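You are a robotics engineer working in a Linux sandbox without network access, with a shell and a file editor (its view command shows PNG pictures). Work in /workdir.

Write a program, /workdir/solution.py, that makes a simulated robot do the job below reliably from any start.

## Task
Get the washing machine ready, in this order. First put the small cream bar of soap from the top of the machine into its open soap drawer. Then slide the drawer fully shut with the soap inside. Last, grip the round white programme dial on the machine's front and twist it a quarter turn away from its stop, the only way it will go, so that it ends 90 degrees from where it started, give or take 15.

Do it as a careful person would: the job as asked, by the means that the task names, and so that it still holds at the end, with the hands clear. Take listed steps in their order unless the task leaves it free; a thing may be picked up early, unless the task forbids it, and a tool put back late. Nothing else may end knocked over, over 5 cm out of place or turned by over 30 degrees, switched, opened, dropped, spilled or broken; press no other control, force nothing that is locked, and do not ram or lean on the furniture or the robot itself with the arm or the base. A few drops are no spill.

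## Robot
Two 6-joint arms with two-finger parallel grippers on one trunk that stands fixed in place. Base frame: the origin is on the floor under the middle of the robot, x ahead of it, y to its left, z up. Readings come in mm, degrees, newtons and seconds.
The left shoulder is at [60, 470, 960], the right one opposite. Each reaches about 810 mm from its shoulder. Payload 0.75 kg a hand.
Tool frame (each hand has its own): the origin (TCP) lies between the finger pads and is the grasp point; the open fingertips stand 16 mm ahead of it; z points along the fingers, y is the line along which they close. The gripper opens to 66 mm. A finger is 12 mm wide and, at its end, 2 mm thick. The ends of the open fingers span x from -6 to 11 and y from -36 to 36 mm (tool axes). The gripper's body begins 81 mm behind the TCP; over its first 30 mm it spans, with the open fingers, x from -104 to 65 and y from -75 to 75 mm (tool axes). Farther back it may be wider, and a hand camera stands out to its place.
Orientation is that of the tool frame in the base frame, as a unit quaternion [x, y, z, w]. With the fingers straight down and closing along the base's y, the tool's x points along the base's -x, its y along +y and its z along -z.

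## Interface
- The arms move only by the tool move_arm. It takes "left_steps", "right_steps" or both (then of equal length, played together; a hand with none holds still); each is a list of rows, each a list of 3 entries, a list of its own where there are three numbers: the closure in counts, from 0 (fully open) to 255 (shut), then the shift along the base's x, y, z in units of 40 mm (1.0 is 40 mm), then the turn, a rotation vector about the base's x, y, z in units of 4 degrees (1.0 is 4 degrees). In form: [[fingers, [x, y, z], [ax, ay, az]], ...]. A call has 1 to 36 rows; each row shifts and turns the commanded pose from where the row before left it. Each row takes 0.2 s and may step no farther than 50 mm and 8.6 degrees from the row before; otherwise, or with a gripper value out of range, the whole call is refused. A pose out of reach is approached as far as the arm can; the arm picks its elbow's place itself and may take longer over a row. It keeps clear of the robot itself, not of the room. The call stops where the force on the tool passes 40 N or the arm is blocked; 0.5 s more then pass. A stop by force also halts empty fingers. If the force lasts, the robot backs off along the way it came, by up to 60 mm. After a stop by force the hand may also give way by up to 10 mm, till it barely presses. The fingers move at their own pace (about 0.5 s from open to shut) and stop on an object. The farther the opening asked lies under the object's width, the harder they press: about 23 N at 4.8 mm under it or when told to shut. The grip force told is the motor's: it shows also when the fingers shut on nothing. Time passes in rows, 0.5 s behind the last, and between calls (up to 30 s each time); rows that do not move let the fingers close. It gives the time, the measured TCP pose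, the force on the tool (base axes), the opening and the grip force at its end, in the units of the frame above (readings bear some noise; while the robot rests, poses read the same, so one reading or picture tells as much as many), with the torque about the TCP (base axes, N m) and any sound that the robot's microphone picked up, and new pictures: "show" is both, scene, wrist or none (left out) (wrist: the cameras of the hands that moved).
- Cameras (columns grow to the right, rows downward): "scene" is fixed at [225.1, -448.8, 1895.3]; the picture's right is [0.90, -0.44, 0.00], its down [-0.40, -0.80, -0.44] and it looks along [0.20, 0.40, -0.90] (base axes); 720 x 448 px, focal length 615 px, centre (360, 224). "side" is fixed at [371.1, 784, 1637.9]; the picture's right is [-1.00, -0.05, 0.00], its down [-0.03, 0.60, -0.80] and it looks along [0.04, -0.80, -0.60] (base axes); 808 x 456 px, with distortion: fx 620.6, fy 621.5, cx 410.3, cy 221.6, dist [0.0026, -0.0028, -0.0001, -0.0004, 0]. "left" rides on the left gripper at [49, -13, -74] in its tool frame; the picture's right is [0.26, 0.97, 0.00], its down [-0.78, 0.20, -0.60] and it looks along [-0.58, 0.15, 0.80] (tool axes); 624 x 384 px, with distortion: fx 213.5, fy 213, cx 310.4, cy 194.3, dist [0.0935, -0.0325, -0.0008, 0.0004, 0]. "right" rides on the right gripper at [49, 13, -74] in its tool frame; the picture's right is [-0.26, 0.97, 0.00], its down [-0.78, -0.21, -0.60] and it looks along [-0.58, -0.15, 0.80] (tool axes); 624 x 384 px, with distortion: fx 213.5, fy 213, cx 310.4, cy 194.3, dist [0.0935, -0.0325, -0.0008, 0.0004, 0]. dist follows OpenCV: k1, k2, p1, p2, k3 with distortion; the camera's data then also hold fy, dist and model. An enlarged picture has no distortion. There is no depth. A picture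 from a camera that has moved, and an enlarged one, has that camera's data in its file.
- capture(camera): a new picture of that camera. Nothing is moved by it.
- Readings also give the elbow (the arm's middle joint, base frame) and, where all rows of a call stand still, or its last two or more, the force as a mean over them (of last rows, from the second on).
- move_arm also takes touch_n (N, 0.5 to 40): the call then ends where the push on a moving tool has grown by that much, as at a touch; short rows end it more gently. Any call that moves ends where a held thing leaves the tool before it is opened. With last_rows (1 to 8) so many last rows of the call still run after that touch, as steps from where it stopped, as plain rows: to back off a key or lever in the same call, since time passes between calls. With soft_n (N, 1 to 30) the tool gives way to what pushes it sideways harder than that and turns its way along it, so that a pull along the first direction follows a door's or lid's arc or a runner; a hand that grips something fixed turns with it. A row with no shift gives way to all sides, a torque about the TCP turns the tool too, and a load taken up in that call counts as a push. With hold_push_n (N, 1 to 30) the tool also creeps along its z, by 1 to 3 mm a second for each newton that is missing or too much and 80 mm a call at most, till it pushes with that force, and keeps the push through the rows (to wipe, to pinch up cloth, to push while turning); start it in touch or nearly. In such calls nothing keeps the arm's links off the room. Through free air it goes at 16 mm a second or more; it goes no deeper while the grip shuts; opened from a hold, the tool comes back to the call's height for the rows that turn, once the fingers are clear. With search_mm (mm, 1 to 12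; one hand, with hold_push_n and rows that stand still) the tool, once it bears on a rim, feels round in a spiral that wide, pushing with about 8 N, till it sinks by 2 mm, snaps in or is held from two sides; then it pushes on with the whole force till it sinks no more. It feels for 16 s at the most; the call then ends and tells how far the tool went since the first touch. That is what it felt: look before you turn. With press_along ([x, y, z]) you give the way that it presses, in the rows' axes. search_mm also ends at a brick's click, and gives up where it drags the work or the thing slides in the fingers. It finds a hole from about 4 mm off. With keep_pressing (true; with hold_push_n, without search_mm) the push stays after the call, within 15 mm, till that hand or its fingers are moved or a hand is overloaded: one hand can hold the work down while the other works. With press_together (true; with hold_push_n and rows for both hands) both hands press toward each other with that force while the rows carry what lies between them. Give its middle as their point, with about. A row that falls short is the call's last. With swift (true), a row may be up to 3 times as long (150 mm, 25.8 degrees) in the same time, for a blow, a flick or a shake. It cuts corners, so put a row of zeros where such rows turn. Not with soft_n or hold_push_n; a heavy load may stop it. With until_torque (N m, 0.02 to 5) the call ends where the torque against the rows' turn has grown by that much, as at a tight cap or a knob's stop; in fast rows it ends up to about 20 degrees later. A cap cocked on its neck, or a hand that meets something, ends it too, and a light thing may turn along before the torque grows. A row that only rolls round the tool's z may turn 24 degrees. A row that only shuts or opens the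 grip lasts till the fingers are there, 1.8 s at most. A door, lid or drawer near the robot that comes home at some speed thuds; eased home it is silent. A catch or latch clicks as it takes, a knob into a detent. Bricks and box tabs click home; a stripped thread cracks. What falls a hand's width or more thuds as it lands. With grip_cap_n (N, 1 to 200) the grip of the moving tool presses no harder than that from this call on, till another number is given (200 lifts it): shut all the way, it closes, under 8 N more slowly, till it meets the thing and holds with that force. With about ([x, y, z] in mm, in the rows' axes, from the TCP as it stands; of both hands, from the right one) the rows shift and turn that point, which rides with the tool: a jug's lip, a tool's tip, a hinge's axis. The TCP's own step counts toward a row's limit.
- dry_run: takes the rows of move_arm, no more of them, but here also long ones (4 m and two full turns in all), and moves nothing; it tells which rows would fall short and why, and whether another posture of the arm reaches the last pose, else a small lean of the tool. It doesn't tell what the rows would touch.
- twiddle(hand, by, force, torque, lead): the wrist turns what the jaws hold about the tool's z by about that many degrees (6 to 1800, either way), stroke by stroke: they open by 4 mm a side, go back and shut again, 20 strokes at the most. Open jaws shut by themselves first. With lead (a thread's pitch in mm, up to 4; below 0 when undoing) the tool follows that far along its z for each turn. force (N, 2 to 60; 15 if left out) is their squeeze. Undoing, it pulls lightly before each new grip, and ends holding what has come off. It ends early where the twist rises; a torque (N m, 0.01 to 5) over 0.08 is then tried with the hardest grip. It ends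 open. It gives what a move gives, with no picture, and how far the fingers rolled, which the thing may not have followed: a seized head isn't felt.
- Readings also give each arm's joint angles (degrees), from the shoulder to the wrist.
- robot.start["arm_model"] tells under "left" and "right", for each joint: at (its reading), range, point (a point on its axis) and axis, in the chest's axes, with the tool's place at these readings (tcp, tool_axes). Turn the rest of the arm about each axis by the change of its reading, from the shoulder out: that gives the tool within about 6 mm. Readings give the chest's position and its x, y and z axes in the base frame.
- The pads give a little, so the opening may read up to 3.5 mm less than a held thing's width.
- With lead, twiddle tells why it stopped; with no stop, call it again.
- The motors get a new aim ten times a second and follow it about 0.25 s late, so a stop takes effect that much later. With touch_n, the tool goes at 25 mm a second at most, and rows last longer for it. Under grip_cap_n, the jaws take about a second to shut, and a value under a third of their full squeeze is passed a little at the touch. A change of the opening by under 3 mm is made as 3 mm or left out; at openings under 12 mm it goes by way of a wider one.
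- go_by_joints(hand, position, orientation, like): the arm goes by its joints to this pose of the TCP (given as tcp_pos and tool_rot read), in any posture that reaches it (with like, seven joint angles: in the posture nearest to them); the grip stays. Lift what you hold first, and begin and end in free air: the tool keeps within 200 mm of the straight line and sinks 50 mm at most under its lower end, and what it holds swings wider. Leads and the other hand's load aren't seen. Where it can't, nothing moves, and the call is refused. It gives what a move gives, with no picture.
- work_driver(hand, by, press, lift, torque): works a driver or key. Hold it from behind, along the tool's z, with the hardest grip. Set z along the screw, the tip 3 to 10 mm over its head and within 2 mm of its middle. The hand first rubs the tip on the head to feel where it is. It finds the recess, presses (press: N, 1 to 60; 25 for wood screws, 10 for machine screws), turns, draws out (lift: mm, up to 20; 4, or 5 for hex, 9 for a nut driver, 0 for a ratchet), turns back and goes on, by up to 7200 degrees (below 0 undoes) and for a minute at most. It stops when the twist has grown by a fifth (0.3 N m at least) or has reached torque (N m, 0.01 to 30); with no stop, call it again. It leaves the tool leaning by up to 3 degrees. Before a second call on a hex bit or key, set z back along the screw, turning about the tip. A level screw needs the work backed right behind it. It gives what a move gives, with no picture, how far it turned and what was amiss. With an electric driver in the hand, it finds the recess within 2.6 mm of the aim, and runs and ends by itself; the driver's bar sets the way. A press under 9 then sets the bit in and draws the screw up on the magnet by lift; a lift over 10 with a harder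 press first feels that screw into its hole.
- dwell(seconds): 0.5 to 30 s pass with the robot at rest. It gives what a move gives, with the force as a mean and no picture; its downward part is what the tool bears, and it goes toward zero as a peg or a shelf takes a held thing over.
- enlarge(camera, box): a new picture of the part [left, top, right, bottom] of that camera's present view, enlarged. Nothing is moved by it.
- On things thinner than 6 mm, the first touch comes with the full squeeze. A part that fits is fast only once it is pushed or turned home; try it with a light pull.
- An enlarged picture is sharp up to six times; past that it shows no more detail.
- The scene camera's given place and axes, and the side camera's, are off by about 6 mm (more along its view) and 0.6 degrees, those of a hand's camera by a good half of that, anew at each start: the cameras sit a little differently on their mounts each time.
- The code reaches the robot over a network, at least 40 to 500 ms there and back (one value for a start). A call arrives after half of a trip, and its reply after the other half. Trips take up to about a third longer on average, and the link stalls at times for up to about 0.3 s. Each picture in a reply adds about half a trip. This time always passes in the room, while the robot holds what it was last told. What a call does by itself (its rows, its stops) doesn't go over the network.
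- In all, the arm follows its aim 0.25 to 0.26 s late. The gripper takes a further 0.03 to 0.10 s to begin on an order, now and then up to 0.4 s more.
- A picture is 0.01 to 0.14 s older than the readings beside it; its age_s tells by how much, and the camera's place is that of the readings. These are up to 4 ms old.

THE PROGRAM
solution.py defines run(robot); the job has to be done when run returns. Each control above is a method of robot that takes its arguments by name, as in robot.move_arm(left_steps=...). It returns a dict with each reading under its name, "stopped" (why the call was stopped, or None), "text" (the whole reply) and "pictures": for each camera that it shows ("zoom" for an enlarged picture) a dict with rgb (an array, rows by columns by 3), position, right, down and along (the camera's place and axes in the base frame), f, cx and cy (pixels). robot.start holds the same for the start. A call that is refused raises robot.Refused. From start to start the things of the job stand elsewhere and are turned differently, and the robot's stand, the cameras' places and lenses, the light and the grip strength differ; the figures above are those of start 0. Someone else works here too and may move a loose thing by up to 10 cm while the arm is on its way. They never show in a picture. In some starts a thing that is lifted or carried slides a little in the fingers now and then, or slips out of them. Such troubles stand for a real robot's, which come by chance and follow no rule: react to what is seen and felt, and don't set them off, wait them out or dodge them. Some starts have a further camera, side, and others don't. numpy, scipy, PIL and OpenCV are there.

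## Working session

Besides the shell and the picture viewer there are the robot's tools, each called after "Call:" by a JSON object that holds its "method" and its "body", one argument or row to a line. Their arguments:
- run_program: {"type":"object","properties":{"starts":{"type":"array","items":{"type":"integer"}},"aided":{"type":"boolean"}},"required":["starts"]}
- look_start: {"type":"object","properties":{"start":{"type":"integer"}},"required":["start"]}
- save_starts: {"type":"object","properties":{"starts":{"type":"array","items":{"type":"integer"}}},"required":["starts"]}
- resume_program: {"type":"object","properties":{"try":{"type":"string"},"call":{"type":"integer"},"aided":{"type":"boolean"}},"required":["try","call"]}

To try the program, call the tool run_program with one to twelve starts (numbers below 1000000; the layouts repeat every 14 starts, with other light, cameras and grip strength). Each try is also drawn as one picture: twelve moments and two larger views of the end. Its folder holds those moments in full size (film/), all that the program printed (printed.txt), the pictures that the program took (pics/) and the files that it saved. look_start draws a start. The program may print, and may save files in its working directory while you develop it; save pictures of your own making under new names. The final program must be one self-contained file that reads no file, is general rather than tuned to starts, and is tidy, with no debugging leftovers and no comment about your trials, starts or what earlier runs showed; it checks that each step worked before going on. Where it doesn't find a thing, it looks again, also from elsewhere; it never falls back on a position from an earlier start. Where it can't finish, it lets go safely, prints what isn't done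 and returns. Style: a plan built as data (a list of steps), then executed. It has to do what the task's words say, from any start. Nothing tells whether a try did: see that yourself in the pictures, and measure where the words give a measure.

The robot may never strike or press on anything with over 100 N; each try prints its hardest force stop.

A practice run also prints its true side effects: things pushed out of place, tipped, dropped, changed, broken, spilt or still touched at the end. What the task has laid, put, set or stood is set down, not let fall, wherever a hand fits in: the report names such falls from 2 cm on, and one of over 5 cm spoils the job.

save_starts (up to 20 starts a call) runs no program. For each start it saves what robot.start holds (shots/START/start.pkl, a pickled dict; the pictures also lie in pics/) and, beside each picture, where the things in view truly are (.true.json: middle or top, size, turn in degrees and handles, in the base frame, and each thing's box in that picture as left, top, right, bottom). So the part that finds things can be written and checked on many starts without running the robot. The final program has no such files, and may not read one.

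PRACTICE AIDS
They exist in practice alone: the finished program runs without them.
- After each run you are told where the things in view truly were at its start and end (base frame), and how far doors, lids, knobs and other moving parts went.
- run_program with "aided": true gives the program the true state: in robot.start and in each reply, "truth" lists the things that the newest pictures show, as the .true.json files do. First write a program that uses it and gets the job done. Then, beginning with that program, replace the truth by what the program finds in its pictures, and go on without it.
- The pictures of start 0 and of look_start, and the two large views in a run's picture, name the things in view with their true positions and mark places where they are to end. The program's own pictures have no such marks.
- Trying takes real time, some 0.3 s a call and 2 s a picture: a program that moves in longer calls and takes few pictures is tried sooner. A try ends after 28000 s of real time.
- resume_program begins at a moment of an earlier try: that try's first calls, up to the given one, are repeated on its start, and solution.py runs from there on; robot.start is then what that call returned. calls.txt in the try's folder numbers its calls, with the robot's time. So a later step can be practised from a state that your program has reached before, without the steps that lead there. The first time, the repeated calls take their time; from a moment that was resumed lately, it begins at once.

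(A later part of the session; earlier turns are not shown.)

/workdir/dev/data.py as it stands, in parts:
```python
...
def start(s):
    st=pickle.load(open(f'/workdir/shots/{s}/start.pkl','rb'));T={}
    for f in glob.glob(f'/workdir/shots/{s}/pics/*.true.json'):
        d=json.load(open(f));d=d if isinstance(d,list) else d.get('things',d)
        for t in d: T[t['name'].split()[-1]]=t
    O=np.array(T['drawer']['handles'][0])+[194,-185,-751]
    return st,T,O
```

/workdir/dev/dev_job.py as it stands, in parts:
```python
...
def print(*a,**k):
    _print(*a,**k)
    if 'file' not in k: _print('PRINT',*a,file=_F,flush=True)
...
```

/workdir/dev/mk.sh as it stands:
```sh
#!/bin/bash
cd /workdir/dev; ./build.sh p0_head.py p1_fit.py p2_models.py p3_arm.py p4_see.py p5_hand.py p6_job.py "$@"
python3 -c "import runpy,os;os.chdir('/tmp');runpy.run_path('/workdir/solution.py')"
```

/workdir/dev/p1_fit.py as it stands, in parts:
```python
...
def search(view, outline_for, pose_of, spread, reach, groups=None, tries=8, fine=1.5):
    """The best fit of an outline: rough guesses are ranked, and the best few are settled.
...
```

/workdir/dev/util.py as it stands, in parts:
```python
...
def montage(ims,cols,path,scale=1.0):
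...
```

Call:
{"method": "run_program", "body": {
  "starts": [3000,3001,3002,3003,3004,3005,3006,3007,3008,3009,3010,3011]
}}

```text
start 3000: the program ran to its end; ended at 155 s after 78 calls; force stops 0; side effects: none; picture: runs/037_start3000/film.png
truly, at the start (base frame, mm): guest soap middle [590.0, -266.0, 860.0], turned 169.0 degrees; washing machine soap drawer middle [387.0, 15.0, 770.0], slid to 170.0 (shut 0.0, open 200.0); washing machine program dial middle [466.0, -165.0, 776.0], turned to 0.0 degrees (shut 0.0, open 315.0); washing powder cup middle [525.0, 10.0, 905.0], turned -90.0 degrees
truly, at the end (base frame, mm): guest soap middle [566.0, 59.0, 751.0], turned -2.0 degrees; washing machine soap drawer middle [557.0, 15.0, 770.0], slid to -0.0 (shut 0.0, open 200.0); washing machine program dial middle [466.0, -165.0, 776.0], turned to 89.9 degrees (shut 0.0, open 315.0); washing machine power button middle [474.0, -320.0, 760.0], slid to -0.0 (shut 0.0, open 2.0); washing powder cup middle [525.0, 10.0, 905.0], turned -90.0 degrees; washing machine start button middle [474.0, -425.0, 760.0], slid to -0.0 (shut 0.0, open 2.0)
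truly, parts that move: washing machine soap drawer slides from 0 (shut) to 200 (open) mm: 170 at the start, -0 to 170.2 on the way, -0 at the end; washing machine program dial turns from 0 (shut) to 315 (open) degrees: 0 at the start, 0 to 89.9 on the way, 89.9 at the end; washing machine power button slides from 0 (shut) to 2 (open) mm: -0 at the start, -0 to -0 on the way, -0 at the end; washing machine start button slides from 0 (shut) to 2 (open) mm: -0 at the start, -0 to -0 on the way, -0 at the end; washing machine door turns from 0 (shut) to 130 (open) degrees: 0 at the start, 0 to 0 on the way, 0 at the end
The soap is in the drawer, the drawer is shut and the dial is turned.

start 3001: the program ran to its end; ended at 235 s after 114 calls; force stops 0; side effects: none; picture: runs/037_start3001/film.png
truly, at the start (base frame, mm): guest soap middle [644.0, -184.0, 860.0], turned -34.0 degrees; washing machine soap drawer middle [387.0, 15.0, 770.0], slid to 170.0 (shut 0.0, open 200.0); washing machine program dial middle [466.0, -165.0, 776.0], turned to 0.0 degrees (shut 0.0, open 315.0); washing powder cup middle [635.0, 72.0, 905.0], turned -90.0 degrees; washing machine power button middle [474.0, -320.0, 760.0], slid to -0.0 (shut 0.0, open 2.0); washing machine start button middle [474.0, -425.0, 760.0], slid to -0.0 (shut 0.0, open 2.0)
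truly, at the end (base frame, mm): guest soap middle [564.0, 59.0, 751.0], turned -174.0 degrees; washing machine soap drawer middle [557.0, 15.0, 770.0], slid to -0.0 (shut 0.0, open 200.0); washing machine program dial middle [466.0, -165.0, 776.0], turned to 89.4 degrees (shut 0.0, open 315.0); washing machine power button middle [474.0, -320.0, 760.0], slid to -0.0 (shut 0.0, open 2.0); washing machine start button middle [474.0, -425.0, 760.0], slid to -0.0 (shut 0.0, open 2.0); washing powder cup middle [635.0, 72.0, 905.0], turned -90.0 degrees
truly, parts that move: washing machine soap drawer slides from 0 (shut) to 200 (open) mm: 170 at the start, -0 to 170 on the way, -0 at the end; washing machine program dial turns from 0 (shut) to 315 (open) degrees: 0 at the start, 0 to 93.1 on the way, 89.4 at the end; washing machine power button slides from 0 (shut) to 2 (open) mm: -0 at the start, -0 to -0 on the way, -0 at the end; washing machine start button slides from 0 (shut) to 2 (open) mm: -0 at the start, -0 to -0 on the way, -0 at the end; washing machine drum turns from 0 (shut) to 120 (open) degrees: 0 at the start, 0 to 0 on the way, 0 at the end; washing machine door turns from 0 (shut) to 130 (open) degrees: 0 at the start, 0 to 0 on the way, 0 at the end
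take the soap: the soap is no longer seen where it lay
take the soap: the soap is no longer seen where it lay
take the soap: the soap is no longer seen where it lay
take the soap: the soap is no longer seen where it lay
The soap is in the drawer, the drawer is shut and the dial is turned.

start 3002: the program ran to its end; ended at 271 s after 130 calls; force stops 0; side effects: none; picture: runs/037_start3002/film.png
truly, at the start (base frame, mm): guest soap middle [571.0, -103.0, 860.0], turned -56.0 degrees; washing machine soap drawer middle [387.0, 16.0, 770.0], slid to 170.0 (shut 0.0, open 200.0); washing machine program dial middle [466.0, -165.0, 776.0], turned to 0.0 degrees (shut 0.0, open 315.0); washing powder cup middle [529.0, 10.0, 905.0], turned -90.0 degrees; washing machine power button middle [474.0, -320.0, 760.0], slid to -0.0 (shut 0.0, open 2.0); washing machine start button middle [474.0, -425.0, 760.0], slid to -0.0 (shut 0.0, open 2.0)
truly, at the end (base frame, mm): guest soap middle [566.0, 61.0, 751.0], turned -180.0 degrees; washing machine soap drawer middle [557.0, 16.0, 770.0], slid to -0.0 (shut 0.0, open 200.0); washing machine program dial middle [466.0, -165.0, 776.0], turned to 89.3 degrees (shut 0.0, open 315.0); washing machine power button middle [474.0, -320.0, 760.0], slid to -0.0 (shut 0.0, open 2.0); washing powder cup middle [529.0, 10.0, 905.0], turned -90.0 degrees; washing machine start button middle [474.0, -425.0, 760.0], slid to -0.0 (shut 0.0, open 2.0)
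truly, parts that move: washing machine soap drawer slides from 0 (shut) to 200 (open) mm: 170 at the start, -0 to 170 on the way, -0 at the end; washing machine program dial turns from 0 (shut) to 315 (open) degrees: 0 at the start, 0 to 94.1 on the way, 89.3 at the end; washing machine power button slides from 0 (shut) to 2 (open) mm: -0 at the start, -0 to -0 on the way, -0 at the end; washing machine start button slides from 0 (shut) to 2 (open) mm: -0 at the start, -0 to -0 on the way, -0 at the end; washing machine door turns from 0 (shut) to 130 (open) degrees: 0 at the start, 0 to 0 on the way, 0 at the end
take the soap: the soap is no longer seen where it lay
take the soap: the soap slipped out of the fingers
put the soap into the drawer: the soap slipped out of the fingers
The soap is in the drawer, the drawer is shut and the dial is turned.

start 3003: the program ran to its end; ended at 189 s after 86 calls; force stops 0; side effects: none; picture: runs/037_start3003/film.png
truly, at the start (base frame, mm): guest soap middle [705.0, -247.0, 860.0], turned -81.0 degrees; washing machine soap drawer middle [437.0, 15.0, 770.0], slid to 170.0 (shut 0.0, open 200.0); washing machine program dial middle [516.0, -165.0, 776.0], turned to 0.0 degrees (shut 0.0, open 315.0); washing powder cup middle [685.0, 78.0, 905.0], turned -90.0 degrees
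truly, at the end (base frame, mm): guest soap middle [624.0, 59.0, 751.0], turned 179.0 degrees; washing machine soap drawer middle [607.0, 15.0, 770.0], slid to -0.0 (shut 0.0, open 200.0); washing machine program dial middle [516.0, -165.0, 776.0], turned to 89.9 degrees (shut 0.0, open 315.0); washing machine power button middle [524.0, -320.0, 760.0], slid to -0.0 (shut 0.0, open 2.0); washing machine start button middle [524.0, -425.0, 760.0], slid to -0.0 (shut 0.0, open 2.0); washing powder cup middle [685.0, 78.0, 905.0], turned -90.0 degrees
truly, parts that move: washing machine soap drawer slides from 0 (shut) to 200 (open) mm: 170 at the start, -0 to 172.5 on the way, -0 at the end; washing machine program dial turns from 0 (shut) to 315 (open) degrees: 0 at the start, 0 to 89.9 on the way, 89.9 at the end; washing machine power button slides from 0 (shut) to 2 (open) mm: -0 at the start, -0 to -0 on the way, -0 at the end; washing machine start button slides from 0 (shut) to 2 (open) mm: -0 at the start, -0 to -0 on the way, -0 at the end; washing machine door turns from 0 (shut) to 130 (open) degrees: 0 at the start, 0 to 0 on the way, 0 at the end
The soap is in the drawer, the drawer is shut and the dial is turned.

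start 3004: the program ran to its end; ended at 156 s after 85 calls; force stops 0; side effects: none; picture: runs/037_start3004/film.png
truly, at the start (base frame, mm): guest soap middle [623.0, -332.0, 860.0], turned -16.0 degrees; washing machine soap drawer middle [387.0, 16.0, 770.0], slid to 170.0 (shut 0.0, open 200.0); washing machine program dial middle [466.0, -165.0, 776.0], turned to 0.0 degrees (shut 0.0, open 315.0); washing powder cup middle [635.0, -63.0, 905.0], turned -90.0 degrees; washing machine power button middle [474.0, -320.0, 760.0], slid to -0.0 (shut 0.0, open 2.0); washing machine start button middle [474.0, -425.0, 760.0], slid to -0.0 (shut 0.0, open 2.0)
truly, at the end (base frame, mm): guest soap middle [569.0, 58.0, 751.0], turned 179.0 degrees; washing machine soap drawer middle [557.0, 16.0, 770.0], slid to -0.0 (shut 0.0, open 200.0); washing machine program dial middle [466.0, -165.0, 776.0], turned to 90.7 degrees (shut 0.0, open 315.0); washing machine power button middle [474.0, -320.0, 760.0], slid to -0.0 (shut 0.0, open 2.0); washing powder cup middle [635.0, -63.0, 905.0], turned -90.0 degrees; washing machine start button middle [474.0, -425.0, 760.0], slid to -0.0 (shut 0.0, open 2.0)
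truly, parts that move: washing machine soap drawer slides from 0 (shut) to 200 (open) mm: 170 at the start, -0 to 170 on the way, -0 at the end; washing machine program dial turns from 0 (shut) to 315 (open) degrees: 0 at the start, 0 to 90.8 on the way, 90.7 at the end; washing machine power button slides from 0 (shut) to 2 (open) mm: -0 at the start, -0 to -0 on the way, -0 at the end; washing machine start button slides from 0 (shut) to 2 (open) mm: -0 at the start, -0 to -0 on the way, -0 at the end; washing machine door turns from 0 (shut) to 130 (open) degrees: 0 at the start, 0 to 0 on the way, 0 at the end
The soap is in the drawer, the drawer is shut and the dial is turned.

start 3005: the program ran to its end; ended at 150 s after 80 calls; force stops 0; side effects: none; picture: runs/037_start3005/film.png
truly, at the start (base frame, mm): guest soap middle [643.0, -168.0, 860.0], turned 143.0 degrees; washing machine soap drawer middle [437.0, 16.0, 770.0], slid to 170.0 (shut 0.0, open 200.0); washing machine program dial middle [516.0, -165.0, 776.0], turned to 0.0 degrees (shut 0.0, open 315.0); washing powder cup middle [685.0, -59.0, 905.0], turned -90.0 degrees
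truly, at the end (base frame, mm): guest soap middle [619.0, 59.0, 751.0], turned 0.0 degrees; washing machine soap drawer middle [607.0, 16.0, 770.0], slid to -0.0 (shut 0.0, open 200.0); washing machine program dial middle [516.0, -165.0, 776.0], turned to 90.2 degrees (shut 0.0, open 315.0); washing machine power button middle [524.0, -320.0, 760.0], slid to -0.0 (shut 0.0, open 2.0); washing powder cup middle [685.0, -59.0, 905.0], turned -90.0 degrees; washing machine start button middle [524.0, -425.0, 760.0], slid to -0.0 (shut 0.0, open 2.0)
truly, parts that move: washing machine soap drawer slides from 0 (shut) to 200 (open) mm: 170 at the start, -0 to 170.1 on the way, -0 at the end; washing machine program dial turns from 0 (shut) to 315 (open) degrees: 0 at the start, 0 to 90.2 on the way, 90.2 at the end; washing machine power button slides from 0 (shut) to 2 (open) mm: -0 at the start, -0 to -0 on the way, -0 at the end; washing machine start button slides from 0 (shut) to 2 (open) mm: -0 at the start, -0 to -0 on the way, -0 at the end; washing machine door turns from 0 (shut) to 130 (open) degrees: 0 at the start, 0 to 0 on the way, 0 at the end
The soap is in the drawer, the drawer is shut and the dial is turned.

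start 3006: the program ran to its end; ended at 157 s after 90 calls; force stops 0; side effects: none; picture: runs/037_start3006/film.png
truly, at the start (base frame, mm): guest soap middle [612.0, -296.0, 860.0], turned 39.0 degrees; washing machine soap drawer middle [437.0, 15.0, 770.0], slid to 170.0 (shut 0.0, open 200.0); washing machine program dial middle [516.0, -165.0, 776.0], turned to 0.0 degrees (shut 0.0, open 315.0); washing powder cup middle [556.0, 10.0, 905.0], turned -90.0 degrees
truly, at the end (base frame, mm): guest soap middle [614.0, 59.0, 751.0], turned 4.0 degrees; washing machine soap drawer middle [607.0, 15.0, 770.0], slid to -0.0 (shut 0.0, open 200.0); washing machine program dial middle [516.0, -165.0, 776.0], turned to 90.1 degrees (shut 0.0, open 315.0); washing powder cup middle [556.0, 10.0, 905.0], turned -90.0 degrees; washing machine power button middle [524.0, -320.0, 760.0], slid to -0.0 (shut 0.0, open 2.0); washing machine start button middle [524.0, -425.0, 760.0], slid to -0.0 (shut 0.0, open 2.0)
truly, parts that move: washing machine soap drawer slides from 0 (shut) to 200 (open) mm: 170 at the start, -0 to 171.6 on the way, -0 at the end; washing machine program dial turns from 0 (shut) to 315 (open) degrees: 0 at the start, 0 to 90.4 on the way, 90.1 at the end; washing machine power button slides from 0 (shut) to 2 (open) mm: -0 at the start, -0 to -0 on the way, -0 at the end; washing machine start button slides from 0 (shut) to 2 (open) mm: -0 at the start, -0 to -0 on the way, -0 at the end; washing machine door turns from 0 (shut) to 130 (open) degrees: 0 at the start, 0 to 0 on the way, 0 at the end
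The soap is in the drawer, the drawer is shut and the dial is turned.

start 3007: the program ran to its end; ended at 167 s after 84 calls; force stops 0; side effects: none; picture: runs/037_start3007/film.png
truly, at the start (base frame, mm): guest soap middle [609.0, -338.0, 860.0], turned 165.0 degrees; washing machine soap drawer middle [387.0, -35.0, 770.0], slid to 170.0 (shut 0.0, open 200.0); washing machine program dial middle [466.0, -215.0, 776.0], turned to 0.0 degrees (shut 0.0, open 315.0); washing machine power button middle [474.0, -370.0, 760.0], slid to -0.0 (shut 0.0, open 2.0); washing powder cup middle [635.0, -122.0, 905.0], turned -90.0 degrees; washing machine start button middle [474.0, -475.0, 760.0], slid to -0.0 (shut 0.0, open 2.0)
truly, at the end (base frame, mm): guest soap middle [566.0, 7.0, 751.0], turned 2.0 degrees; washing machine soap drawer middle [557.0, -35.0, 770.0], slid to -0.0 (shut 0.0, open 200.0); washing machine program dial middle [466.0, -215.0, 776.0], turned to 90.3 degrees (shut 0.0, open 315.0); washing machine power button middle [474.0, -370.0, 760.0], slid to -0.0 (shut 0.0, open 2.0); washing powder cup middle [635.0, -122.0, 905.0], turned -90.0 degrees; washing machine start button middle [474.0, -475.0, 760.0], slid to -0.0 (shut 0.0, open 2.0)
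truly, parts that move: washing machine soap drawer slides from 0 (shut) to 200 (open) mm: 170 at the start, -0 to 170 on the way, -0 at the end; washing machine program dial turns from 0 (shut) to 315 (open) degrees: 0 at the start, 0 to 91.2 on the way, 90.3 at the end; washing machine power button slides from 0 (shut) to 2 (open) mm: -0 at the start, -0 to -0 on the way, -0 at the end; washing machine start button slides from 0 (shut) to 2 (open) mm: -0 at the start, -0 to -0 on the way, -0 at the end; washing machine door turns from 0 (shut) to 130 (open) degrees: 0 at the start, 0 to 0 on the way, 0 at the end
The soap is in the drawer, the drawer is shut and the dial is turned.

start 3008: the program ran to its end; ended at 150 s after 81 calls; force stops 0; side effects: none; picture: runs/037_start3008/film.png
truly, at the start (base frame, mm): guest soap middle [619.0, -231.0, 860.0], turned 90.0 degrees; washing machine soap drawer middle [437.0, -35.0, 770.0], slid to 170.0 (shut 0.0, open 200.0); washing machine program dial middle [516.0, -215.0, 776.0], turned to 0.0 degrees (shut 0.0, open 315.0); washing powder cup middle [685.0, -7.0, 905.0], turned -90.0 degrees
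truly, at the end (base frame, mm): guest soap middle [616.0, 8.0, 751.0], turned -3.0 degrees; washing machine soap drawer middle [607.0, -35.0, 770.0], slid to -0.0 (shut 0.0, open 200.0); washing machine program dial middle [516.0, -215.0, 776.0], turned to 90.3 degrees (shut 0.0, open 315.0); washing machine power button middle [524.0, -370.0, 760.0], slid to -0.0 (shut 0.0, open 2.0); washing machine start button middle [524.0, -475.0, 760.0], slid to -0.0 (shut 0.0, open 2.0); washing powder cup middle [685.0, -7.0, 905.0], turned -90.0 degrees
truly, parts that move: washing machine soap drawer slides from 0 (shut) to 200 (open) mm: 170 at the start, -0 to 170 on the way, -0 at the end; washing machine program dial turns from 0 (shut) to 315 (open) degrees: 0 at the start, 0 to 90.3 on the way, 90.3 at the end; washing machine power button slides from 0 (shut) to 2 (open) mm: -0 at the start, -0 to -0 on the way, -0 at the end; washing machine start button slides from 0 (shut) to 2 (open) mm: -0 at the start, -0 to -0 on the way, -0 at the end; washing machine door turns from 0 (shut) to 130 (open) degrees: 0 at the start, 0 to 0 on the way, 0 at the end
The soap is in the drawer, the drawer is shut and the dial is turned.

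start 3009: the program ran to its end; ended at 165 s after 83 calls; force stops 0; side effects: none; picture: runs/037_start3009/film.png
truly, at the start (base frame, mm): guest soap middle [614.0, -126.0, 860.0], turned 158.0 degrees; washing machine soap drawer middle [437.0, 16.0, 770.0], slid to 170.0 (shut 0.0, open 200.0); washing machine program dial middle [516.0, -165.0, 776.0], turned to 0.0 degrees (shut 0.0, open 315.0); washing machine power button middle [524.0, -320.0, 760.0], slid to -0.0 (shut 0.0, open 2.0); washing powder cup middle [584.0, 10.0, 905.0], turned -90.0 degrees
truly, at the end (base frame, mm): guest soap middle [611.0, 60.0, 751.0], turned 0.0 degrees; washing machine soap drawer middle [607.0, 16.0, 770.0], slid to -0.0 (shut 0.0, open 200.0); washing machine program dial middle [516.0, -165.0, 776.0], turned to 90.4 degrees (shut 0.0, open 315.0); washing machine power button middle [524.0, -320.0, 760.0], slid to -0.0 (shut 0.0, open 2.0); washing powder cup middle [584.0, 10.0, 905.0], turned -90.0 degrees; washing machine start button middle [524.0, -425.0, 760.0], slid to -0.0 (shut 0.0, open 2.0)
truly, parts that move: washing machine soap drawer slides from 0 (shut) to 200 (open) mm: 170 at the start, -0 to 170 on the way, -0 at the end; washing machine program dial turns from 0 (shut) to 315 (open) degrees: 0 at the start, 0 to 90.4 on the way, 90.4 at the end; washing machine power button slides from 0 (shut) to 2 (open) mm: -0 at the start, -0 to -0 on the way, -0 at the end; washing machine start button slides from 0 (shut) to 2 (open) mm: -0 at the start, -0 to -0 on the way, -0 at the end; washing machine door turns from 0 (shut) to 130 (open) degrees: 0 at the start, 0 to 0 on the way, 0 at the end
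The soap is in the drawer, the drawer is shut and the dial is turned.

start 3010: the program ran to its end; ended at 274 s after 136 calls; force stops 0; side effects: none; picture: runs/037_start3010/film.png
truly, at the start (base frame, mm): guest soap middle [683.0, -202.0, 860.0], turned 152.0 degrees; washing machine soap drawer middle [437.0, 16.0, 770.0], slid to 170.0 (shut 0.0, open 200.0); washing machine program dial middle [516.0, -165.0, 776.0], turned to 0.0 degrees (shut 0.0, open 315.0); washing powder cup middle [685.0, 52.0, 905.0], turned -90.0 degrees
truly, at the end (base frame, mm): guest soap middle [613.0, 60.0, 751.0], turned -7.0 degrees; washing machine soap drawer middle [607.0, 16.0, 770.0], slid to -0.0 (shut 0.0, open 200.0); washing machine program dial middle [516.0, -165.0, 776.0], turned to 90.1 degrees (shut 0.0, open 315.0); washing machine power button middle [524.0, -320.0, 760.0], slid to -0.0 (shut 0.0, open 2.0); washing machine start button middle [524.0, -425.0, 760.0], slid to -0.0 (shut 0.0, open 2.0); washing powder cup middle [685.0, 52.0, 905.0], turned -90.0 degrees
truly, parts that move: washing machine soap drawer slides from 0 (shut) to 200 (open) mm: 170 at the start, -0 to 170 on the way, -0 at the end; washing machine program dial turns from 0 (shut) to 315 (open) degrees: 0 at the start, 0 to 90.9 on the way, 90.1 at the end; washing machine power button slides from 0 (shut) to 2 (open) mm: -0 at the start, -0 to -0 on the way, -0 at the end; washing machine start button slides from 0 (shut) to 2 (open) mm: -0 at the start, -0 to -0 on the way, -0 at the end; washing machine door turns from 0 (shut) to 130 (open) degrees: 0 at the start, 0 to 0 on the way, 0 at the end
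put the soap into the drawer: the soap slipped out of the fingers
The soap is in the drawer, the drawer is shut and the dial is turned.

start 3011: the program ran to its end; ended at 174 s after 96 calls; force stops 0; side effects: none; picture: runs/037_start3011/film.png
truly, at the start (base frame, mm): guest soap middle [726.0, -195.0, 860.0], turned 82.0 degrees; washing machine soap drawer middle [387.0, 15.0, 770.0], slid to 170.0 (shut 0.0, open 200.0); washing machine program dial middle [466.0, -165.0, 776.0], turned to 0.0 degrees (shut 0.0, open 315.0); washing powder cup middle [635.0, 81.0, 905.0], turned -90.0 degrees; washing machine power button middle [474.0, -320.0, 760.0], slid to -0.0 (shut 0.0, open 2.0)
truly, at the end (base frame, mm): guest soap middle [568.0, 59.0, 751.0], turned -2.0 degrees; washing machine soap drawer middle [557.0, 15.0, 770.0], slid to -0.0 (shut 0.0, open 200.0); washing machine program dial middle [466.0, -165.0, 776.0], turned to 90.3 degrees (shut 0.0, open 315.0); washing machine power button middle [474.0, -320.0, 760.0], slid to -0.0 (shut 0.0, open 2.0); washing machine start button middle [474.0, -425.0, 760.0], slid to -0.0 (shut 0.0, open 2.0); washing powder cup middle [635.0, 81.0, 905.0], turned -90.0 degrees
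truly, parts that move: washing machine soap drawer slides from 0 (shut) to 200 (open) mm: 170 at the start, -0 to 170 on the way, -0 at the end; washing machine program dial turns from 0 (shut) to 315 (open) degrees: 0 at the start, 0 to 90.3 on the way, 90.3 at the end; washing machine power button slides from 0 (shut) to 2 (open) mm: -0 at the start, -0 to -0 on the way, -0 at the end; washing machine start button slides from 0 (shut) to 2 (open) mm: -0 at the start, -0 to -0 on the way, -0 at the end; washing machine door turns from 0 (shut) to 130 (open) degrees: 0 at the start, 0 to 0 on the way, 0 at the end
The soap is in the drawer, the drawer is shut and the dial is turned.
```

```bash
cd /workdir/dev && cp ../solution.py final_037.py && ls ../runs/037_start3001/pics | grep png | tr '\n' ' ' && python3 - <<'E'
import glob,cv2,sys
from util import montage
fs=sorted(glob.glob('/workdir/runs/037_start3001/pics/*right.png'))
ims=[]
for f in fs[1:25]:
    im=cv2.imread(f)[...,::-1].copy();cv2.putText(im,f.split('/')[-1],(4,24),0,.9,(255,0,0),2);ims.append(im)
montage(ims,4,'/tmp/m.png',0.75)
E
```

```text
000_left.png 000_right.png 000_scene.png 000_side.png 004_scene.png 007_right.png 009_right.png 012_right.png 013_right.png 014_right.png 018_right.png 019_scene.png 022_right.png 023_right.png 024_right.png 028_right.png 029_scene.png 032_right.png 033_right.png 034_right.png 038_right.png 039_scene.png 042_right.png 043_right.png 044_right.png 048_right.png 049_scene.png 052_right.png 054_right.png 057_right.png 065_right.png 068_right.png 072_right.png 075_right.png 084_right.png 086_right.png 121_right.png 123_right.png 126_right.png 137_right.png 
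```

View /tmp/m.png

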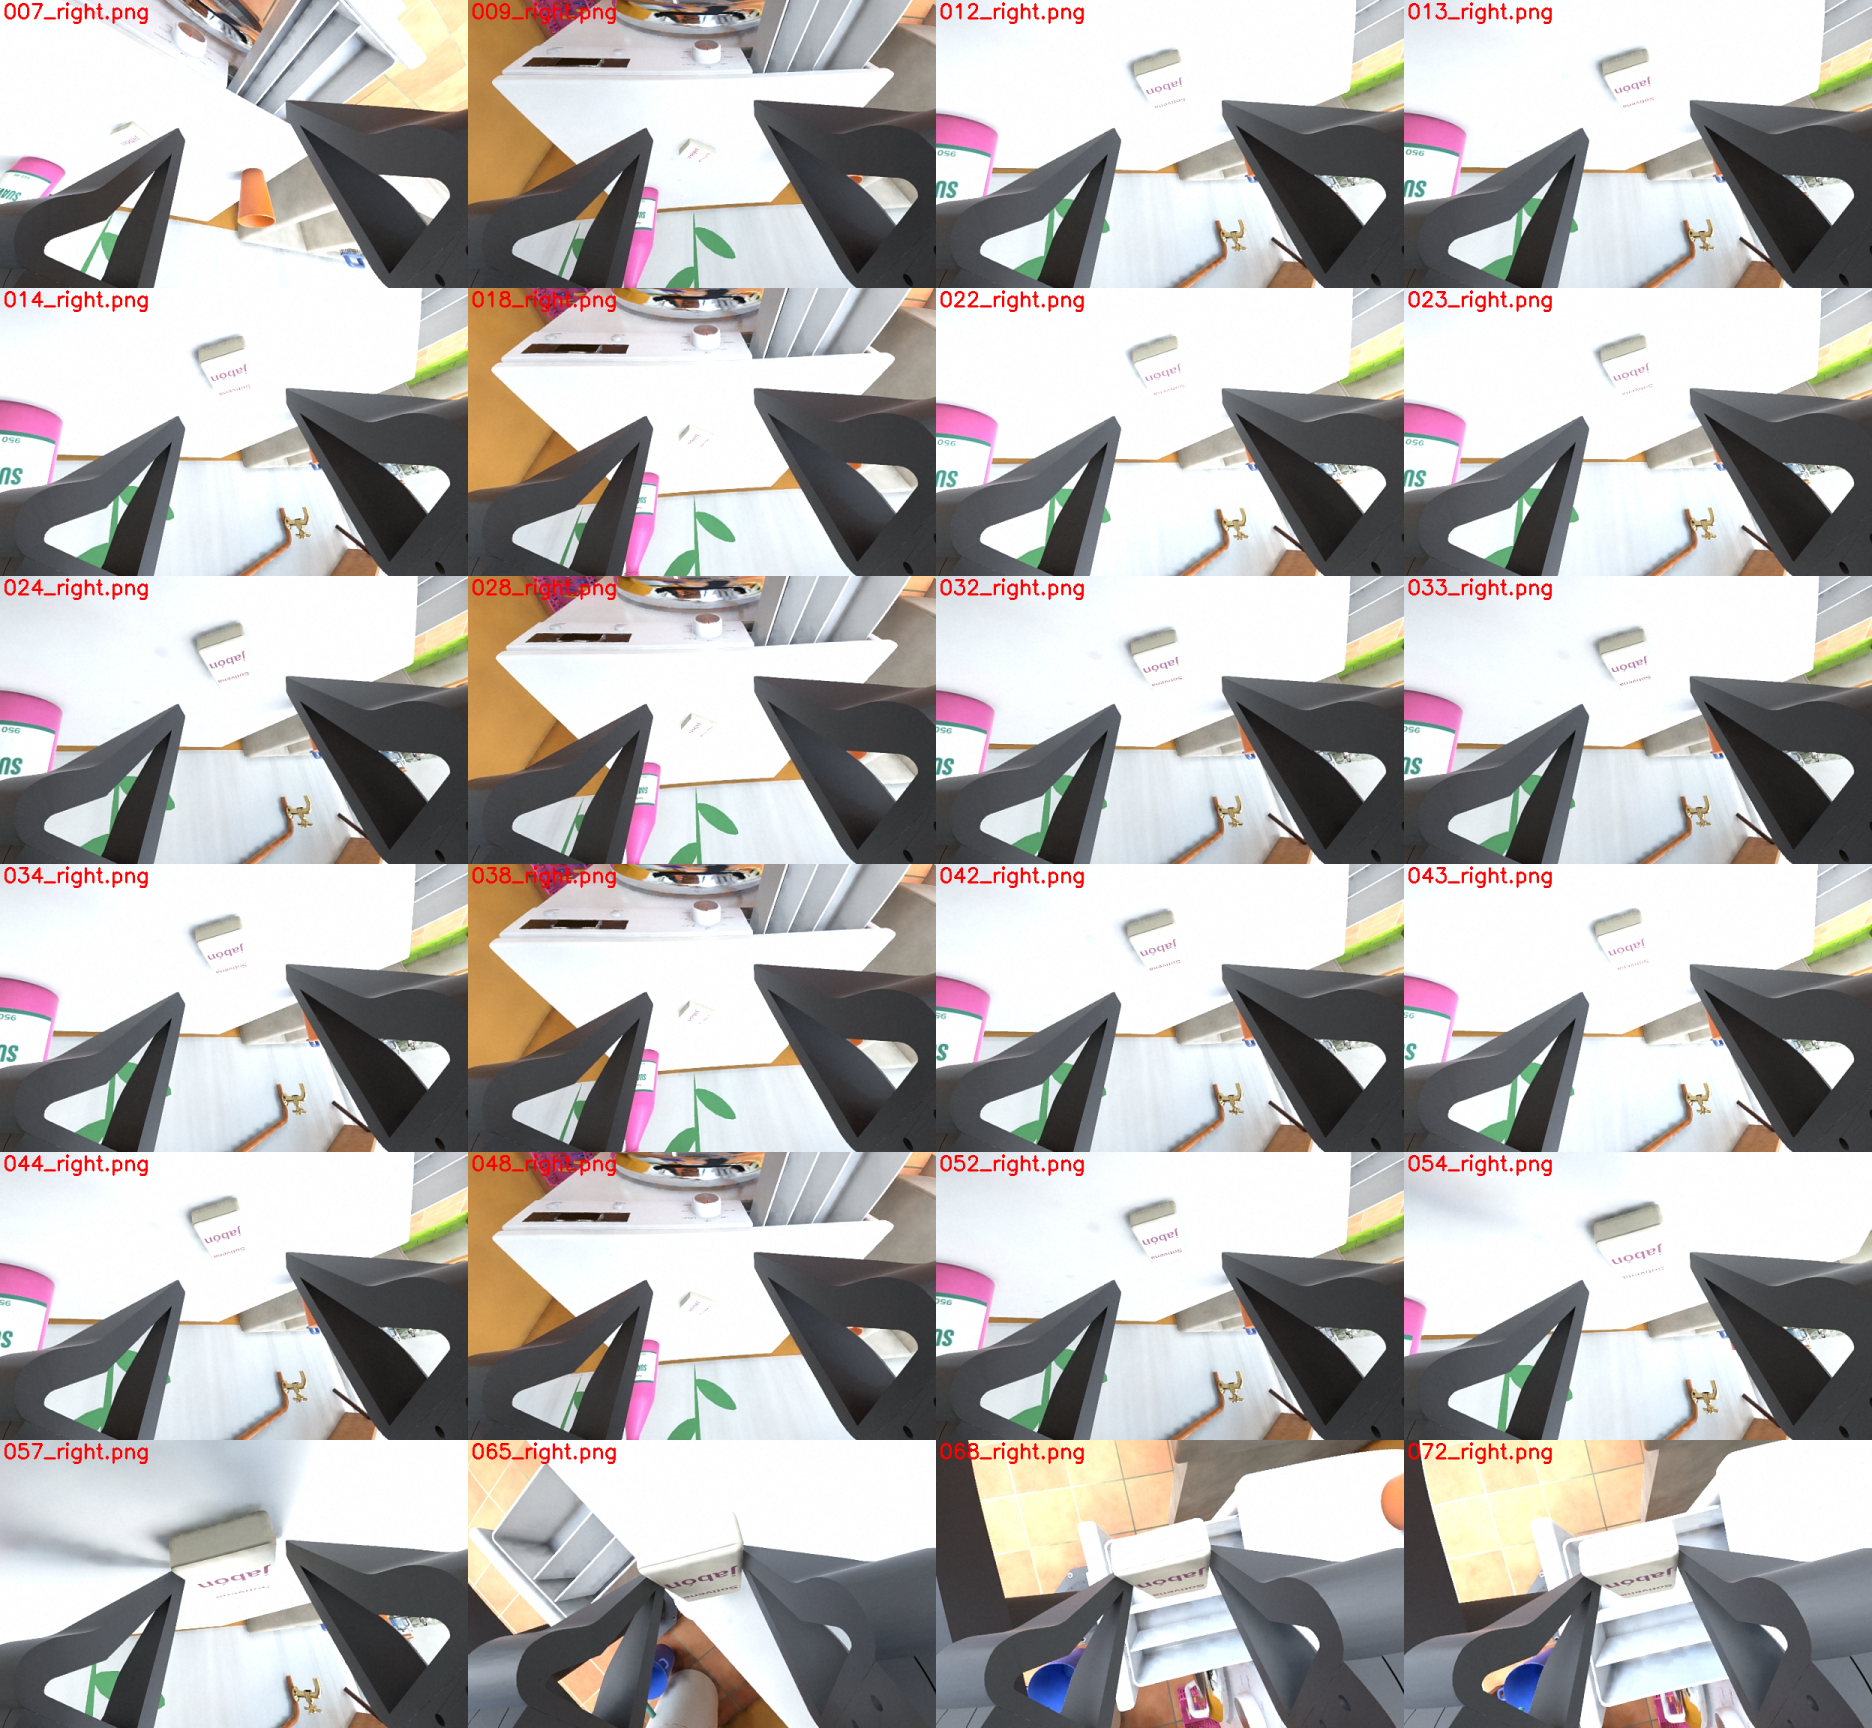

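```bash
cd /workdir/dev && python3 - <<'E'
import glob,cv2,numpy as np,re
R={}
for f in glob.glob('/workdir/runs/*/pics/000_right.png')+glob.glob('/workdir/shots/*/pics/000_right.png'):
    s=int(re.search(r'(?:start|shots/)(\d+)',f)[1])
    if s in R: continue
    im=cv2.imread(f).astype(float);lin=(im/255)**2.2
    R[s]=(round(lin.mean(),3),round(float(np.median(im[300:,:60])),1),round((im.min(2)>245).mean(),3))
for s,v in sorted(R.items(),key=lambda kv:-kv[1][0])[:30]: print(s,[float(x) for x in v])
print(len(R),np.median([v[0] for v in R.values()]),R[3001],R[107],R[1000],R[2013])
# glare over the top in the first lookout picture
G={}
for d in sorted(glob.glob('/workdir/runs/0[23]*')):
    fs=sorted(glob.glob(d+'/pics/*_right.png'))
    if len(fs)>4:
        s=int(re.search(r'start(\d+)',d)[1]);G[s]=round(float(np.mean([(cv2.imread(f).min(2)>245).mean() for f in fs[1:5]])),3)
print([(s,g,float(R[s][0])) for s,g in sorted(G.items(),key=lambda kv:-kv[1])[:20]])
E
```

```text
107 [0.472, 102.0, 0.167]
20 [0.442, 107.0, 0.199]
3001 [0.433, 94.0, 0.182]
1000 [0.42, 93.0, 0.184]
1003 [0.399, 105.0, 0.152]
3011 [0.372, 159.0, 0.137]
113 [0.367, 89.0, 0.065]
122 [0.366, 87.0, 0.114]
136 [0.35, 85.0, 0.004]
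4 [0.343, 73.0, 0.001]
127 [0.334, 62.0, 0.0]
3008 [0.33, 70.0, 0.001]
1006 [0.324, 86.0, 0.007]
145 [0.324, 87.0, 0.005]
144 [0.322, 67.0, 0.001]
134 [0.314, 70.0, 0.001]
112 [0.313, 71.0, 0.002]
2015 [0.309, 83.0, 0.009]
1010 [0.301, 77.0, 0.002]
1008 [0.3, 82.0, 0.0]
108 [0.296, 82.0, 0.0]
6 [0.292, 75.0, 0.0]
152 [0.291, 83.0, 0.0]
3007 [0.289, 87.0, 0.002]
30 [0.288, 88.0, 0.0]
33 [0.287, 77.0, 0.0]
22 [0.287, 73.0, 0.0]
16 [0.285, 70.0, 0.001]
1009 [0.284, 84.0, 0.0]
159 [0.283, 74.0, 0.0]
134 0.2365 (np.float64(0.433), 94.0, np.float64(0.182)) (np.float64(0.472), 102.0, np.float64(0.167)) (np.float64(0.42), 93.0, np.float64(0.184)) (np.float64(0.208), 60.0, np.float64(0.0))
[(107, 0.41, 0.472), (3001, 0.34, 0.433), (1000, 0.282, 0.42), (1003, 0.135, 0.399), (3011, 0.047, 0.372), (122, 0.026, 0.366), (1002, 0.017, 0.226), (1007, 0.003, 0.255), (105, 0.001, 0.271), (115, 0.001, 0.205), (1008, 0.001, 0.3), (1010, 0.001, 0.301), (103, 0.0, 0.179), (113, 0.0, 0.367), (119, 0.0, 0.189), (127, 0.0, 0.334), (143, 0.0, 0.208), (157, 0.0, 0.15), (158, 0.0, 0.28), (159, 0.0, 0.283)]
```

```bash
cd /workdir/dev && ./mk.sh dev_log.py dev_job.py
```

```text
(no output)
```

Call:
{"method": "run_program", "body": {
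  "starts": [3001,1003,20],
  "aided": true
}}

```text
start 3001: the program ran to its end; ended at 281 s after 147 calls; force stops 0; side effects: none; picture: runs/038_start3001/film.png
truly, at the start (base frame, mm): guest soap middle [644.0, -184.0, 860.0], turned -34.0 degrees; washing machine soap drawer middle [387.0, 15.0, 770.0], slid to 170.0 (shut 0.0, open 200.0); washing machine program dial middle [466.0, -165.0, 776.0], turned to 0.0 degrees (shut 0.0, open 315.0); washing powder cup middle [635.0, 72.0, 905.0], turned -90.0 degrees; washing machine power button middle [474.0, -320.0, 760.0], slid to -0.0 (shut 0.0, open 2.0); washing machine start button middle [474.0, -425.0, 760.0], slid to -0.0 (shut 0.0, open 2.0)
truly, at the end (base frame, mm): guest soap middle [569.0, 60.0, 751.0], turned -179.0 degrees; washing machine soap drawer middle [557.0, 15.0, 770.0], slid to -0.0 (shut 0.0, open 200.0); washing machine program dial middle [466.0, -165.0, 776.0], turned to 89.8 degrees (shut 0.0, open 315.0); washing machine power button middle [474.0, -320.0, 760.0], slid to -0.0 (shut 0.0, open 2.0); washing machine start button middle [474.0, -425.0, 760.0], slid to -0.0 (shut 0.0, open 2.0); washing powder cup middle [635.0, 72.0, 905.0], turned -90.0 degrees
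truly, parts that move: washing machine soap drawer slides from 0 (shut) to 200 (open) mm: 170 at the start, 0 to 170 on the way, -0 at the end; washing machine program dial turns from 0 (shut) to 315 (open) degrees: 0 at the start, 0 to 92 on the way, 89.8 at the end; washing machine power button slides from 0 (shut) to 2 (open) mm: -0 at the start, -0 to -0 on the way, -0 at the end; washing machine start button slides from 0 (shut) to 2 (open) mm: -0 at the start, -0 to -0 on the way, -0 at the end; washing machine drum turns from 0 (shut) to 120 (open) degrees: 0 at the start, 0 to 0 on the way, 0 at the end; washing machine door turns from 0 (shut) to 130 (open) degrees: 0 at the start, 0 to 0 on the way, 0 at the end
take the soap: the soap is no longer seen where it lay
take the soap: the soap is no longer seen where it lay
take the soap: the soap is no longer seen where it lay
take the soap: the soap is no longer seen where it lay
shut the drawer: the drawer is not seen to be shut
The soap is in the drawer, the drawer is shut and the dial is turned.

start 1003: the program ran to its end; ended at 159 s after 80 calls; force stops 0; side effects: none; picture: runs/038_start1003/film.png
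truly, at the start (base frame, mm): guest soap middle [643.0, -168.0, 860.0], turned 143.0 degrees; washing machine soap drawer middle [437.0, 15.0, 770.0], slid to 170.0 (shut 0.0, open 200.0); washing machine program dial middle [516.0, -165.0, 776.0], turned to 0.0 degrees (shut 0.0, open 315.0); washing machine power button middle [524.0, -320.0, 760.0], slid to -0.0 (shut 0.0, open 2.0); washing powder cup middle [685.0, -59.0, 905.0], turned -90.0 degrees
truly, at the end (base frame, mm): guest soap middle [622.0, 61.0, 751.0], turned 3.0 degrees; washing machine soap drawer middle [607.0, 15.0, 770.0], slid to -0.0 (shut 0.0, open 200.0); washing machine program dial middle [516.0, -165.0, 776.0], turned to 90.1 degrees (shut 0.0, open 315.0); washing machine power button middle [524.0, -320.0, 760.0], slid to -0.0 (shut 0.0, open 2.0); washing powder cup middle [685.0, -59.0, 905.0], turned -90.0 degrees; washing machine start button middle [524.0, -425.0, 760.0], slid to -0.0 (shut 0.0, open 2.0)
truly, parts that move: washing machine soap drawer slides from 0 (shut) to 200 (open) mm: 170 at the start, -0 to 170 on the way, -0 at the end; washing machine program dial turns from 0 (shut) to 315 (open) degrees: 0 at the start, 0 to 90.1 on the way, 90.1 at the end; washing machine power button slides from 0 (shut) to 2 (open) mm: -0 at the start, -0 to -0 on the way, -0 at the end; washing machine start button slides from 0 (shut) to 2 (open) mm: -0 at the start, -0 to -0 on the way, -0 at the end; washing machine door turns from 0 (shut) to 130 (open) degrees: 0 at the start, 0 to 0 on the way, 0 at the end
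The soap is in the drawer, the drawer is shut and the dial is turned.

start 20: the program ran to its end; ended at 163 s after 91 calls; force stops 0; side effects: none; picture: runs/038_start20/film.png
truly, at the start (base frame, mm): guest soap middle [571.0, -103.0, 860.0], turned -56.0 degrees; washing machine soap drawer middle [387.0, 16.0, 770.0], slid to 170.0 (shut 0.0, open 200.0); washing machine program dial middle [466.0, -165.0, 776.0], turned to 0.0 degrees (shut 0.0, open 315.0); washing powder cup middle [529.0, 10.0, 905.0], turned -90.0 degrees; washing machine power button middle [474.0, -320.0, 760.0], slid to -0.0 (shut 0.0, open 2.0)
truly, at the end (base frame, mm): guest soap middle [567.0, 59.0, 751.0], turned 180.0 degrees; washing machine soap drawer middle [557.0, 16.0, 770.0], slid to -0.0 (shut 0.0, open 200.0); washing machine program dial middle [466.0, -165.0, 776.0], turned to 90.2 degrees (shut 0.0, open 315.0); washing machine power button middle [474.0, -320.0, 760.0], slid to -0.0 (shut 0.0, open 2.0); washing powder cup middle [529.0, 10.0, 905.0], turned -90.0 degrees; washing machine start button middle [474.0, -425.0, 760.0], slid to -0.0 (shut 0.0, open 2.0)
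truly, parts that move: washing machine soap drawer slides from 0 (shut) to 200 (open) mm: 170 at the start, -0 to 173.2 on the way, -0 at the end; washing machine program dial turns from 0 (shut) to 315 (open) degrees: 0 at the start, 0 to 91.4 on the way, 90.2 at the end; washing machine power button slides from 0 (shut) to 2 (open) mm: -0 at the start, -0 to -0 on the way, -0 at the end; washing machine start button slides from 0 (shut) to 2 (open) mm: -0 at the start, -0 to -0 on the way, -0 at the end; washing machine door turns from 0 (shut) to 130 (open) degrees: 0 at the start, 0 to 0 on the way, 0 at the end
take the soap: the soap is no longer seen where it lay
The soap is in the drawer, the drawer is shut and the dial is turned.
```

Call:
{"method": "save_starts", "body": {
  "starts": [200,201,202,203,204,205,206,207,208,209,210,211,212,213,214,215,216,217,218,219]
}}

```text
shots/200: start.pkl, pics/000_scene.true.json, pics/000_right.true.json, pics/000_left.true.json, pics/000_side.true.json
shots/201: start.pkl, pics/000_scene.true.json, pics/000_right.true.json, pics/000_left.true.json, pics/000_side.true.json
shots/202: start.pkl, pics/000_scene.true.json, pics/000_right.true.json, pics/000_left.true.json, pics/000_side.true.json
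shots/203: start.pkl, pics/000_scene.true.json, pics/000_right.true.json, pics/000_left.true.json, pics/000_side.true.json
shots/204: start.pkl, pics/000_scene.true.json, pics/000_right.true.json, pics/000_left.true.json, pics/000_side.true.json
shots/205: start.pkl, pics/000_scene.true.json, pics/000_right.true.json, pics/000_left.true.json, pics/000_side.true.json
shots/206: start.pkl, pics/000_scene.true.json, pics/000_right.true.json, pics/000_left.true.json, pics/000_side.true.json
shots/207: start.pkl, pics/000_scene.true.json, pics/000_right.true.json, pics/000_left.true.json, pics/000_side.true.json
shots/208: start.pkl, pics/000_scene.true.json, pics/000_right.true.json, pics/000_left.true.json, pics/000_side.true.json
shots/209: start.pkl, pics/000_scene.true.json, pics/000_right.true.json, pics/000_left.true.json, pics/000_side.true.json
shots/210: start.pkl, pics/000_scene.true.json, pics/000_right.true.json, pics/000_left.true.json, pics/000_side.true.json
shots/211: start.pkl, pics/000_scene.true.json, pics/000_right.true.json, pics/000_left.true.json, pics/000_side.true.json
shots/212: start.pkl, pics/000_scene.true.json, pics/000_right.true.json, pics/000_left.true.json, pics/000_side.true.json
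shots/213: start.pkl, pics/000_scene.true.json, pics/000_right.true.json, pics/000_left.true.json, pics/000_side.true.json
shots/214: start.pkl, pics/000_scene.true.json, pics/000_right.true.json, pics/000_left.true.json, pics/000_side.true.json
shots/215: start.pkl, pics/000_scene.true.json, pics/000_right.true.json, pics/000_left.true.json, pics/000_side.true.json
shots/216: start.pkl, pics/000_scene.true.json, pics/000_right.true.json, pics/000_left.true.json, pics/000_side.true.json
shots/217: start.pkl, pics/000_scene.true.json, pics/000_right.true.json, pics/000_left.true.json, pics/000_side.true.json
shots/218: start.pkl, pics/000_scene.true.json, pics/000_right.true.json, pics/000_left.true.json, pics/000_side.true.json
shots/219: start.pkl, pics/000_scene.true.json, pics/000_right.true.json, pics/000_left.true.json, pics/000_side.true.json
```

Call:
{"method": "save_starts", "body": {
  "starts": [220,221,222,223,224,225,226,227,228,229,230,231,232,233,234,235,236,237,238,239]
}}

```text
shots/220: start.pkl, pics/000_scene.true.json, pics/000_right.true.json, pics/000_left.true.json, pics/000_side.true.json
shots/221: start.pkl, pics/000_scene.true.json, pics/000_right.true.json, pics/000_left.true.json, pics/000_side.true.json
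shots/222: start.pkl, pics/000_scene.true.json, pics/000_right.true.json, pics/000_left.true.json, pics/000_side.true.json
shots/223: start.pkl, pics/000_scene.true.json, pics/000_right.true.json, pics/000_left.true.json, pics/000_side.true.json
shots/224: start.pkl, pics/000_scene.true.json, pics/000_right.true.json, pics/000_left.true.json, pics/000_side.true.json
shots/225: start.pkl, pics/000_scene.true.json, pics/000_right.true.json, pics/000_left.true.json, pics/000_side.true.json
shots/226: start.pkl, pics/000_scene.true.json, pics/000_right.true.json, pics/000_left.true.json, pics/000_side.true.json
shots/227: start.pkl, pics/000_scene.true.json, pics/000_right.true.json, pics/000_left.true.json, pics/000_side.true.json
shots/228: start.pkl, pics/000_scene.true.json, pics/000_right.true.json, pics/000_left.true.json, pics/000_side.true.json
shots/229: start.pkl, pics/000_scene.true.json, pics/000_right.true.json, pics/000_left.true.json, pics/000_side.true.json
shots/230: start.pkl, pics/000_scene.true.json, pics/000_right.true.json, pics/000_left.true.json, pics/000_side.true.json
shots/231: start.pkl, pics/000_scene.true.json, pics/000_right.true.json, pics/000_left.true.json, pics/000_side.true.json
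shots/232: start.pkl, pics/000_scene.true.json, pics/000_right.true.json, pics/000_left.true.json, pics/000_side.true.json
shots/233: start.pkl, pics/000_scene.true.json, pics/000_right.true.json, pics/000_left.true.json, pics/000_side.true.json
shots/234: start.pkl, pics/000_scene.true.json, pics/000_right.true.json, pics/000_left.true.json, pics/000_side.true.json
shots/235: start.pkl, pics/000_scene.true.json, pics/000_right.true.json, pics/000_left.true.json, pics/000_side.true.json
shots/236: start.pkl, pics/000_scene.true.json, pics/000_right.true.json, pics/000_left.true.json, pics/000_side.true.json
shots/237: start.pkl, pics/000_scene.true.json, pics/000_right.true.json, pics/000_left.true.json, pics/000_side.true.json
shots/238: start.pkl, pics/000_scene.true.json, pics/000_right.true.json, pics/000_left.true.json, pics/000_side.true.json
shots/239: start.pkl, pics/000_scene.true.json, pics/000_right.true.json, pics/000_left.true.json, pics/000_side.true.json
```

Call:
{"method": "save_starts", "body": {
  "starts": [240,241,242,243,244,245,246,247,248,249,250,251,252,253,254,255,256,257,258,259]
}}

```text
shots/240: start.pkl, pics/000_scene.true.json, pics/000_right.true.json, pics/000_left.true.json, pics/000_side.true.json
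shots/241: start.pkl, pics/000_scene.true.json, pics/000_right.true.json, pics/000_left.true.json, pics/000_side.true.json
shots/242: start.pkl, pics/000_scene.true.json, pics/000_right.true.json, pics/000_left.true.json, pics/000_side.true.json
shots/243: start.pkl, pics/000_scene.true.json, pics/000_right.true.json, pics/000_left.true.json, pics/000_side.true.json
shots/244: start.pkl, pics/000_scene.true.json, pics/000_right.true.json, pics/000_left.true.json, pics/000_side.true.json
shots/245: start.pkl, pics/000_scene.true.json, pics/000_right.true.json, pics/000_left.true.json, pics/000_side.true.json
shots/246: start.pkl, pics/000_scene.true.json, pics/000_right.true.json, pics/000_left.true.json, pics/000_side.true.json
shots/247: start.pkl, pics/000_scene.true.json, pics/000_right.true.json, pics/000_left.true.json, pics/000_side.true.json
shots/248: start.pkl, pics/000_scene.true.json, pics/000_right.true.json, pics/000_left.true.json, pics/000_side.true.json
shots/249: start.pkl, pics/000_scene.true.json, pics/000_right.true.json, pics/000_left.true.json, pics/000_side.true.json
shots/250: start.pkl, pics/000_scene.true.json, pics/000_right.true.json, pics/000_left.true.json, pics/000_side.true.json
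shots/251: start.pkl, pics/000_scene.true.json, pics/000_right.true.json, pics/000_left.true.json, pics/000_side.true.json
shots/252: start.pkl, pics/000_scene.true.json, pics/000_right.true.json, pics/000_left.true.json, pics/000_side.true.json
shots/253: start.pkl, pics/000_scene.true.json, pics/000_right.true.json, pics/000_left.true.json, pics/000_side.true.json
shots/254: start.pkl, pics/000_scene.true.json, pics/000_right.true.json, pics/000_left.true.json, pics/000_side.true.json
shots/255: start.pkl, pics/000_scene.true.json, pics/000_right.true.json, pics/000_left.true.json, pics/000_side.true.json
shots/256: start.pkl, pics/000_scene.true.json, pics/000_right.true.json, pics/000_left.true.json, pics/000_side.true.json
shots/257: start.pkl, pics/000_scene.true.json, pics/000_right.true.json, pics/000_left.true.json, pics/000_side.true.json
shots/258: start.pkl, pics/000_scene.true.json, pics/000_right.true.json, pics/000_left.true.json, pics/000_side.true.json
shots/259: start.pkl, pics/000_scene.true.json, pics/000_right.true.json, pics/000_left.true.json, pics/000_side.true.json
```

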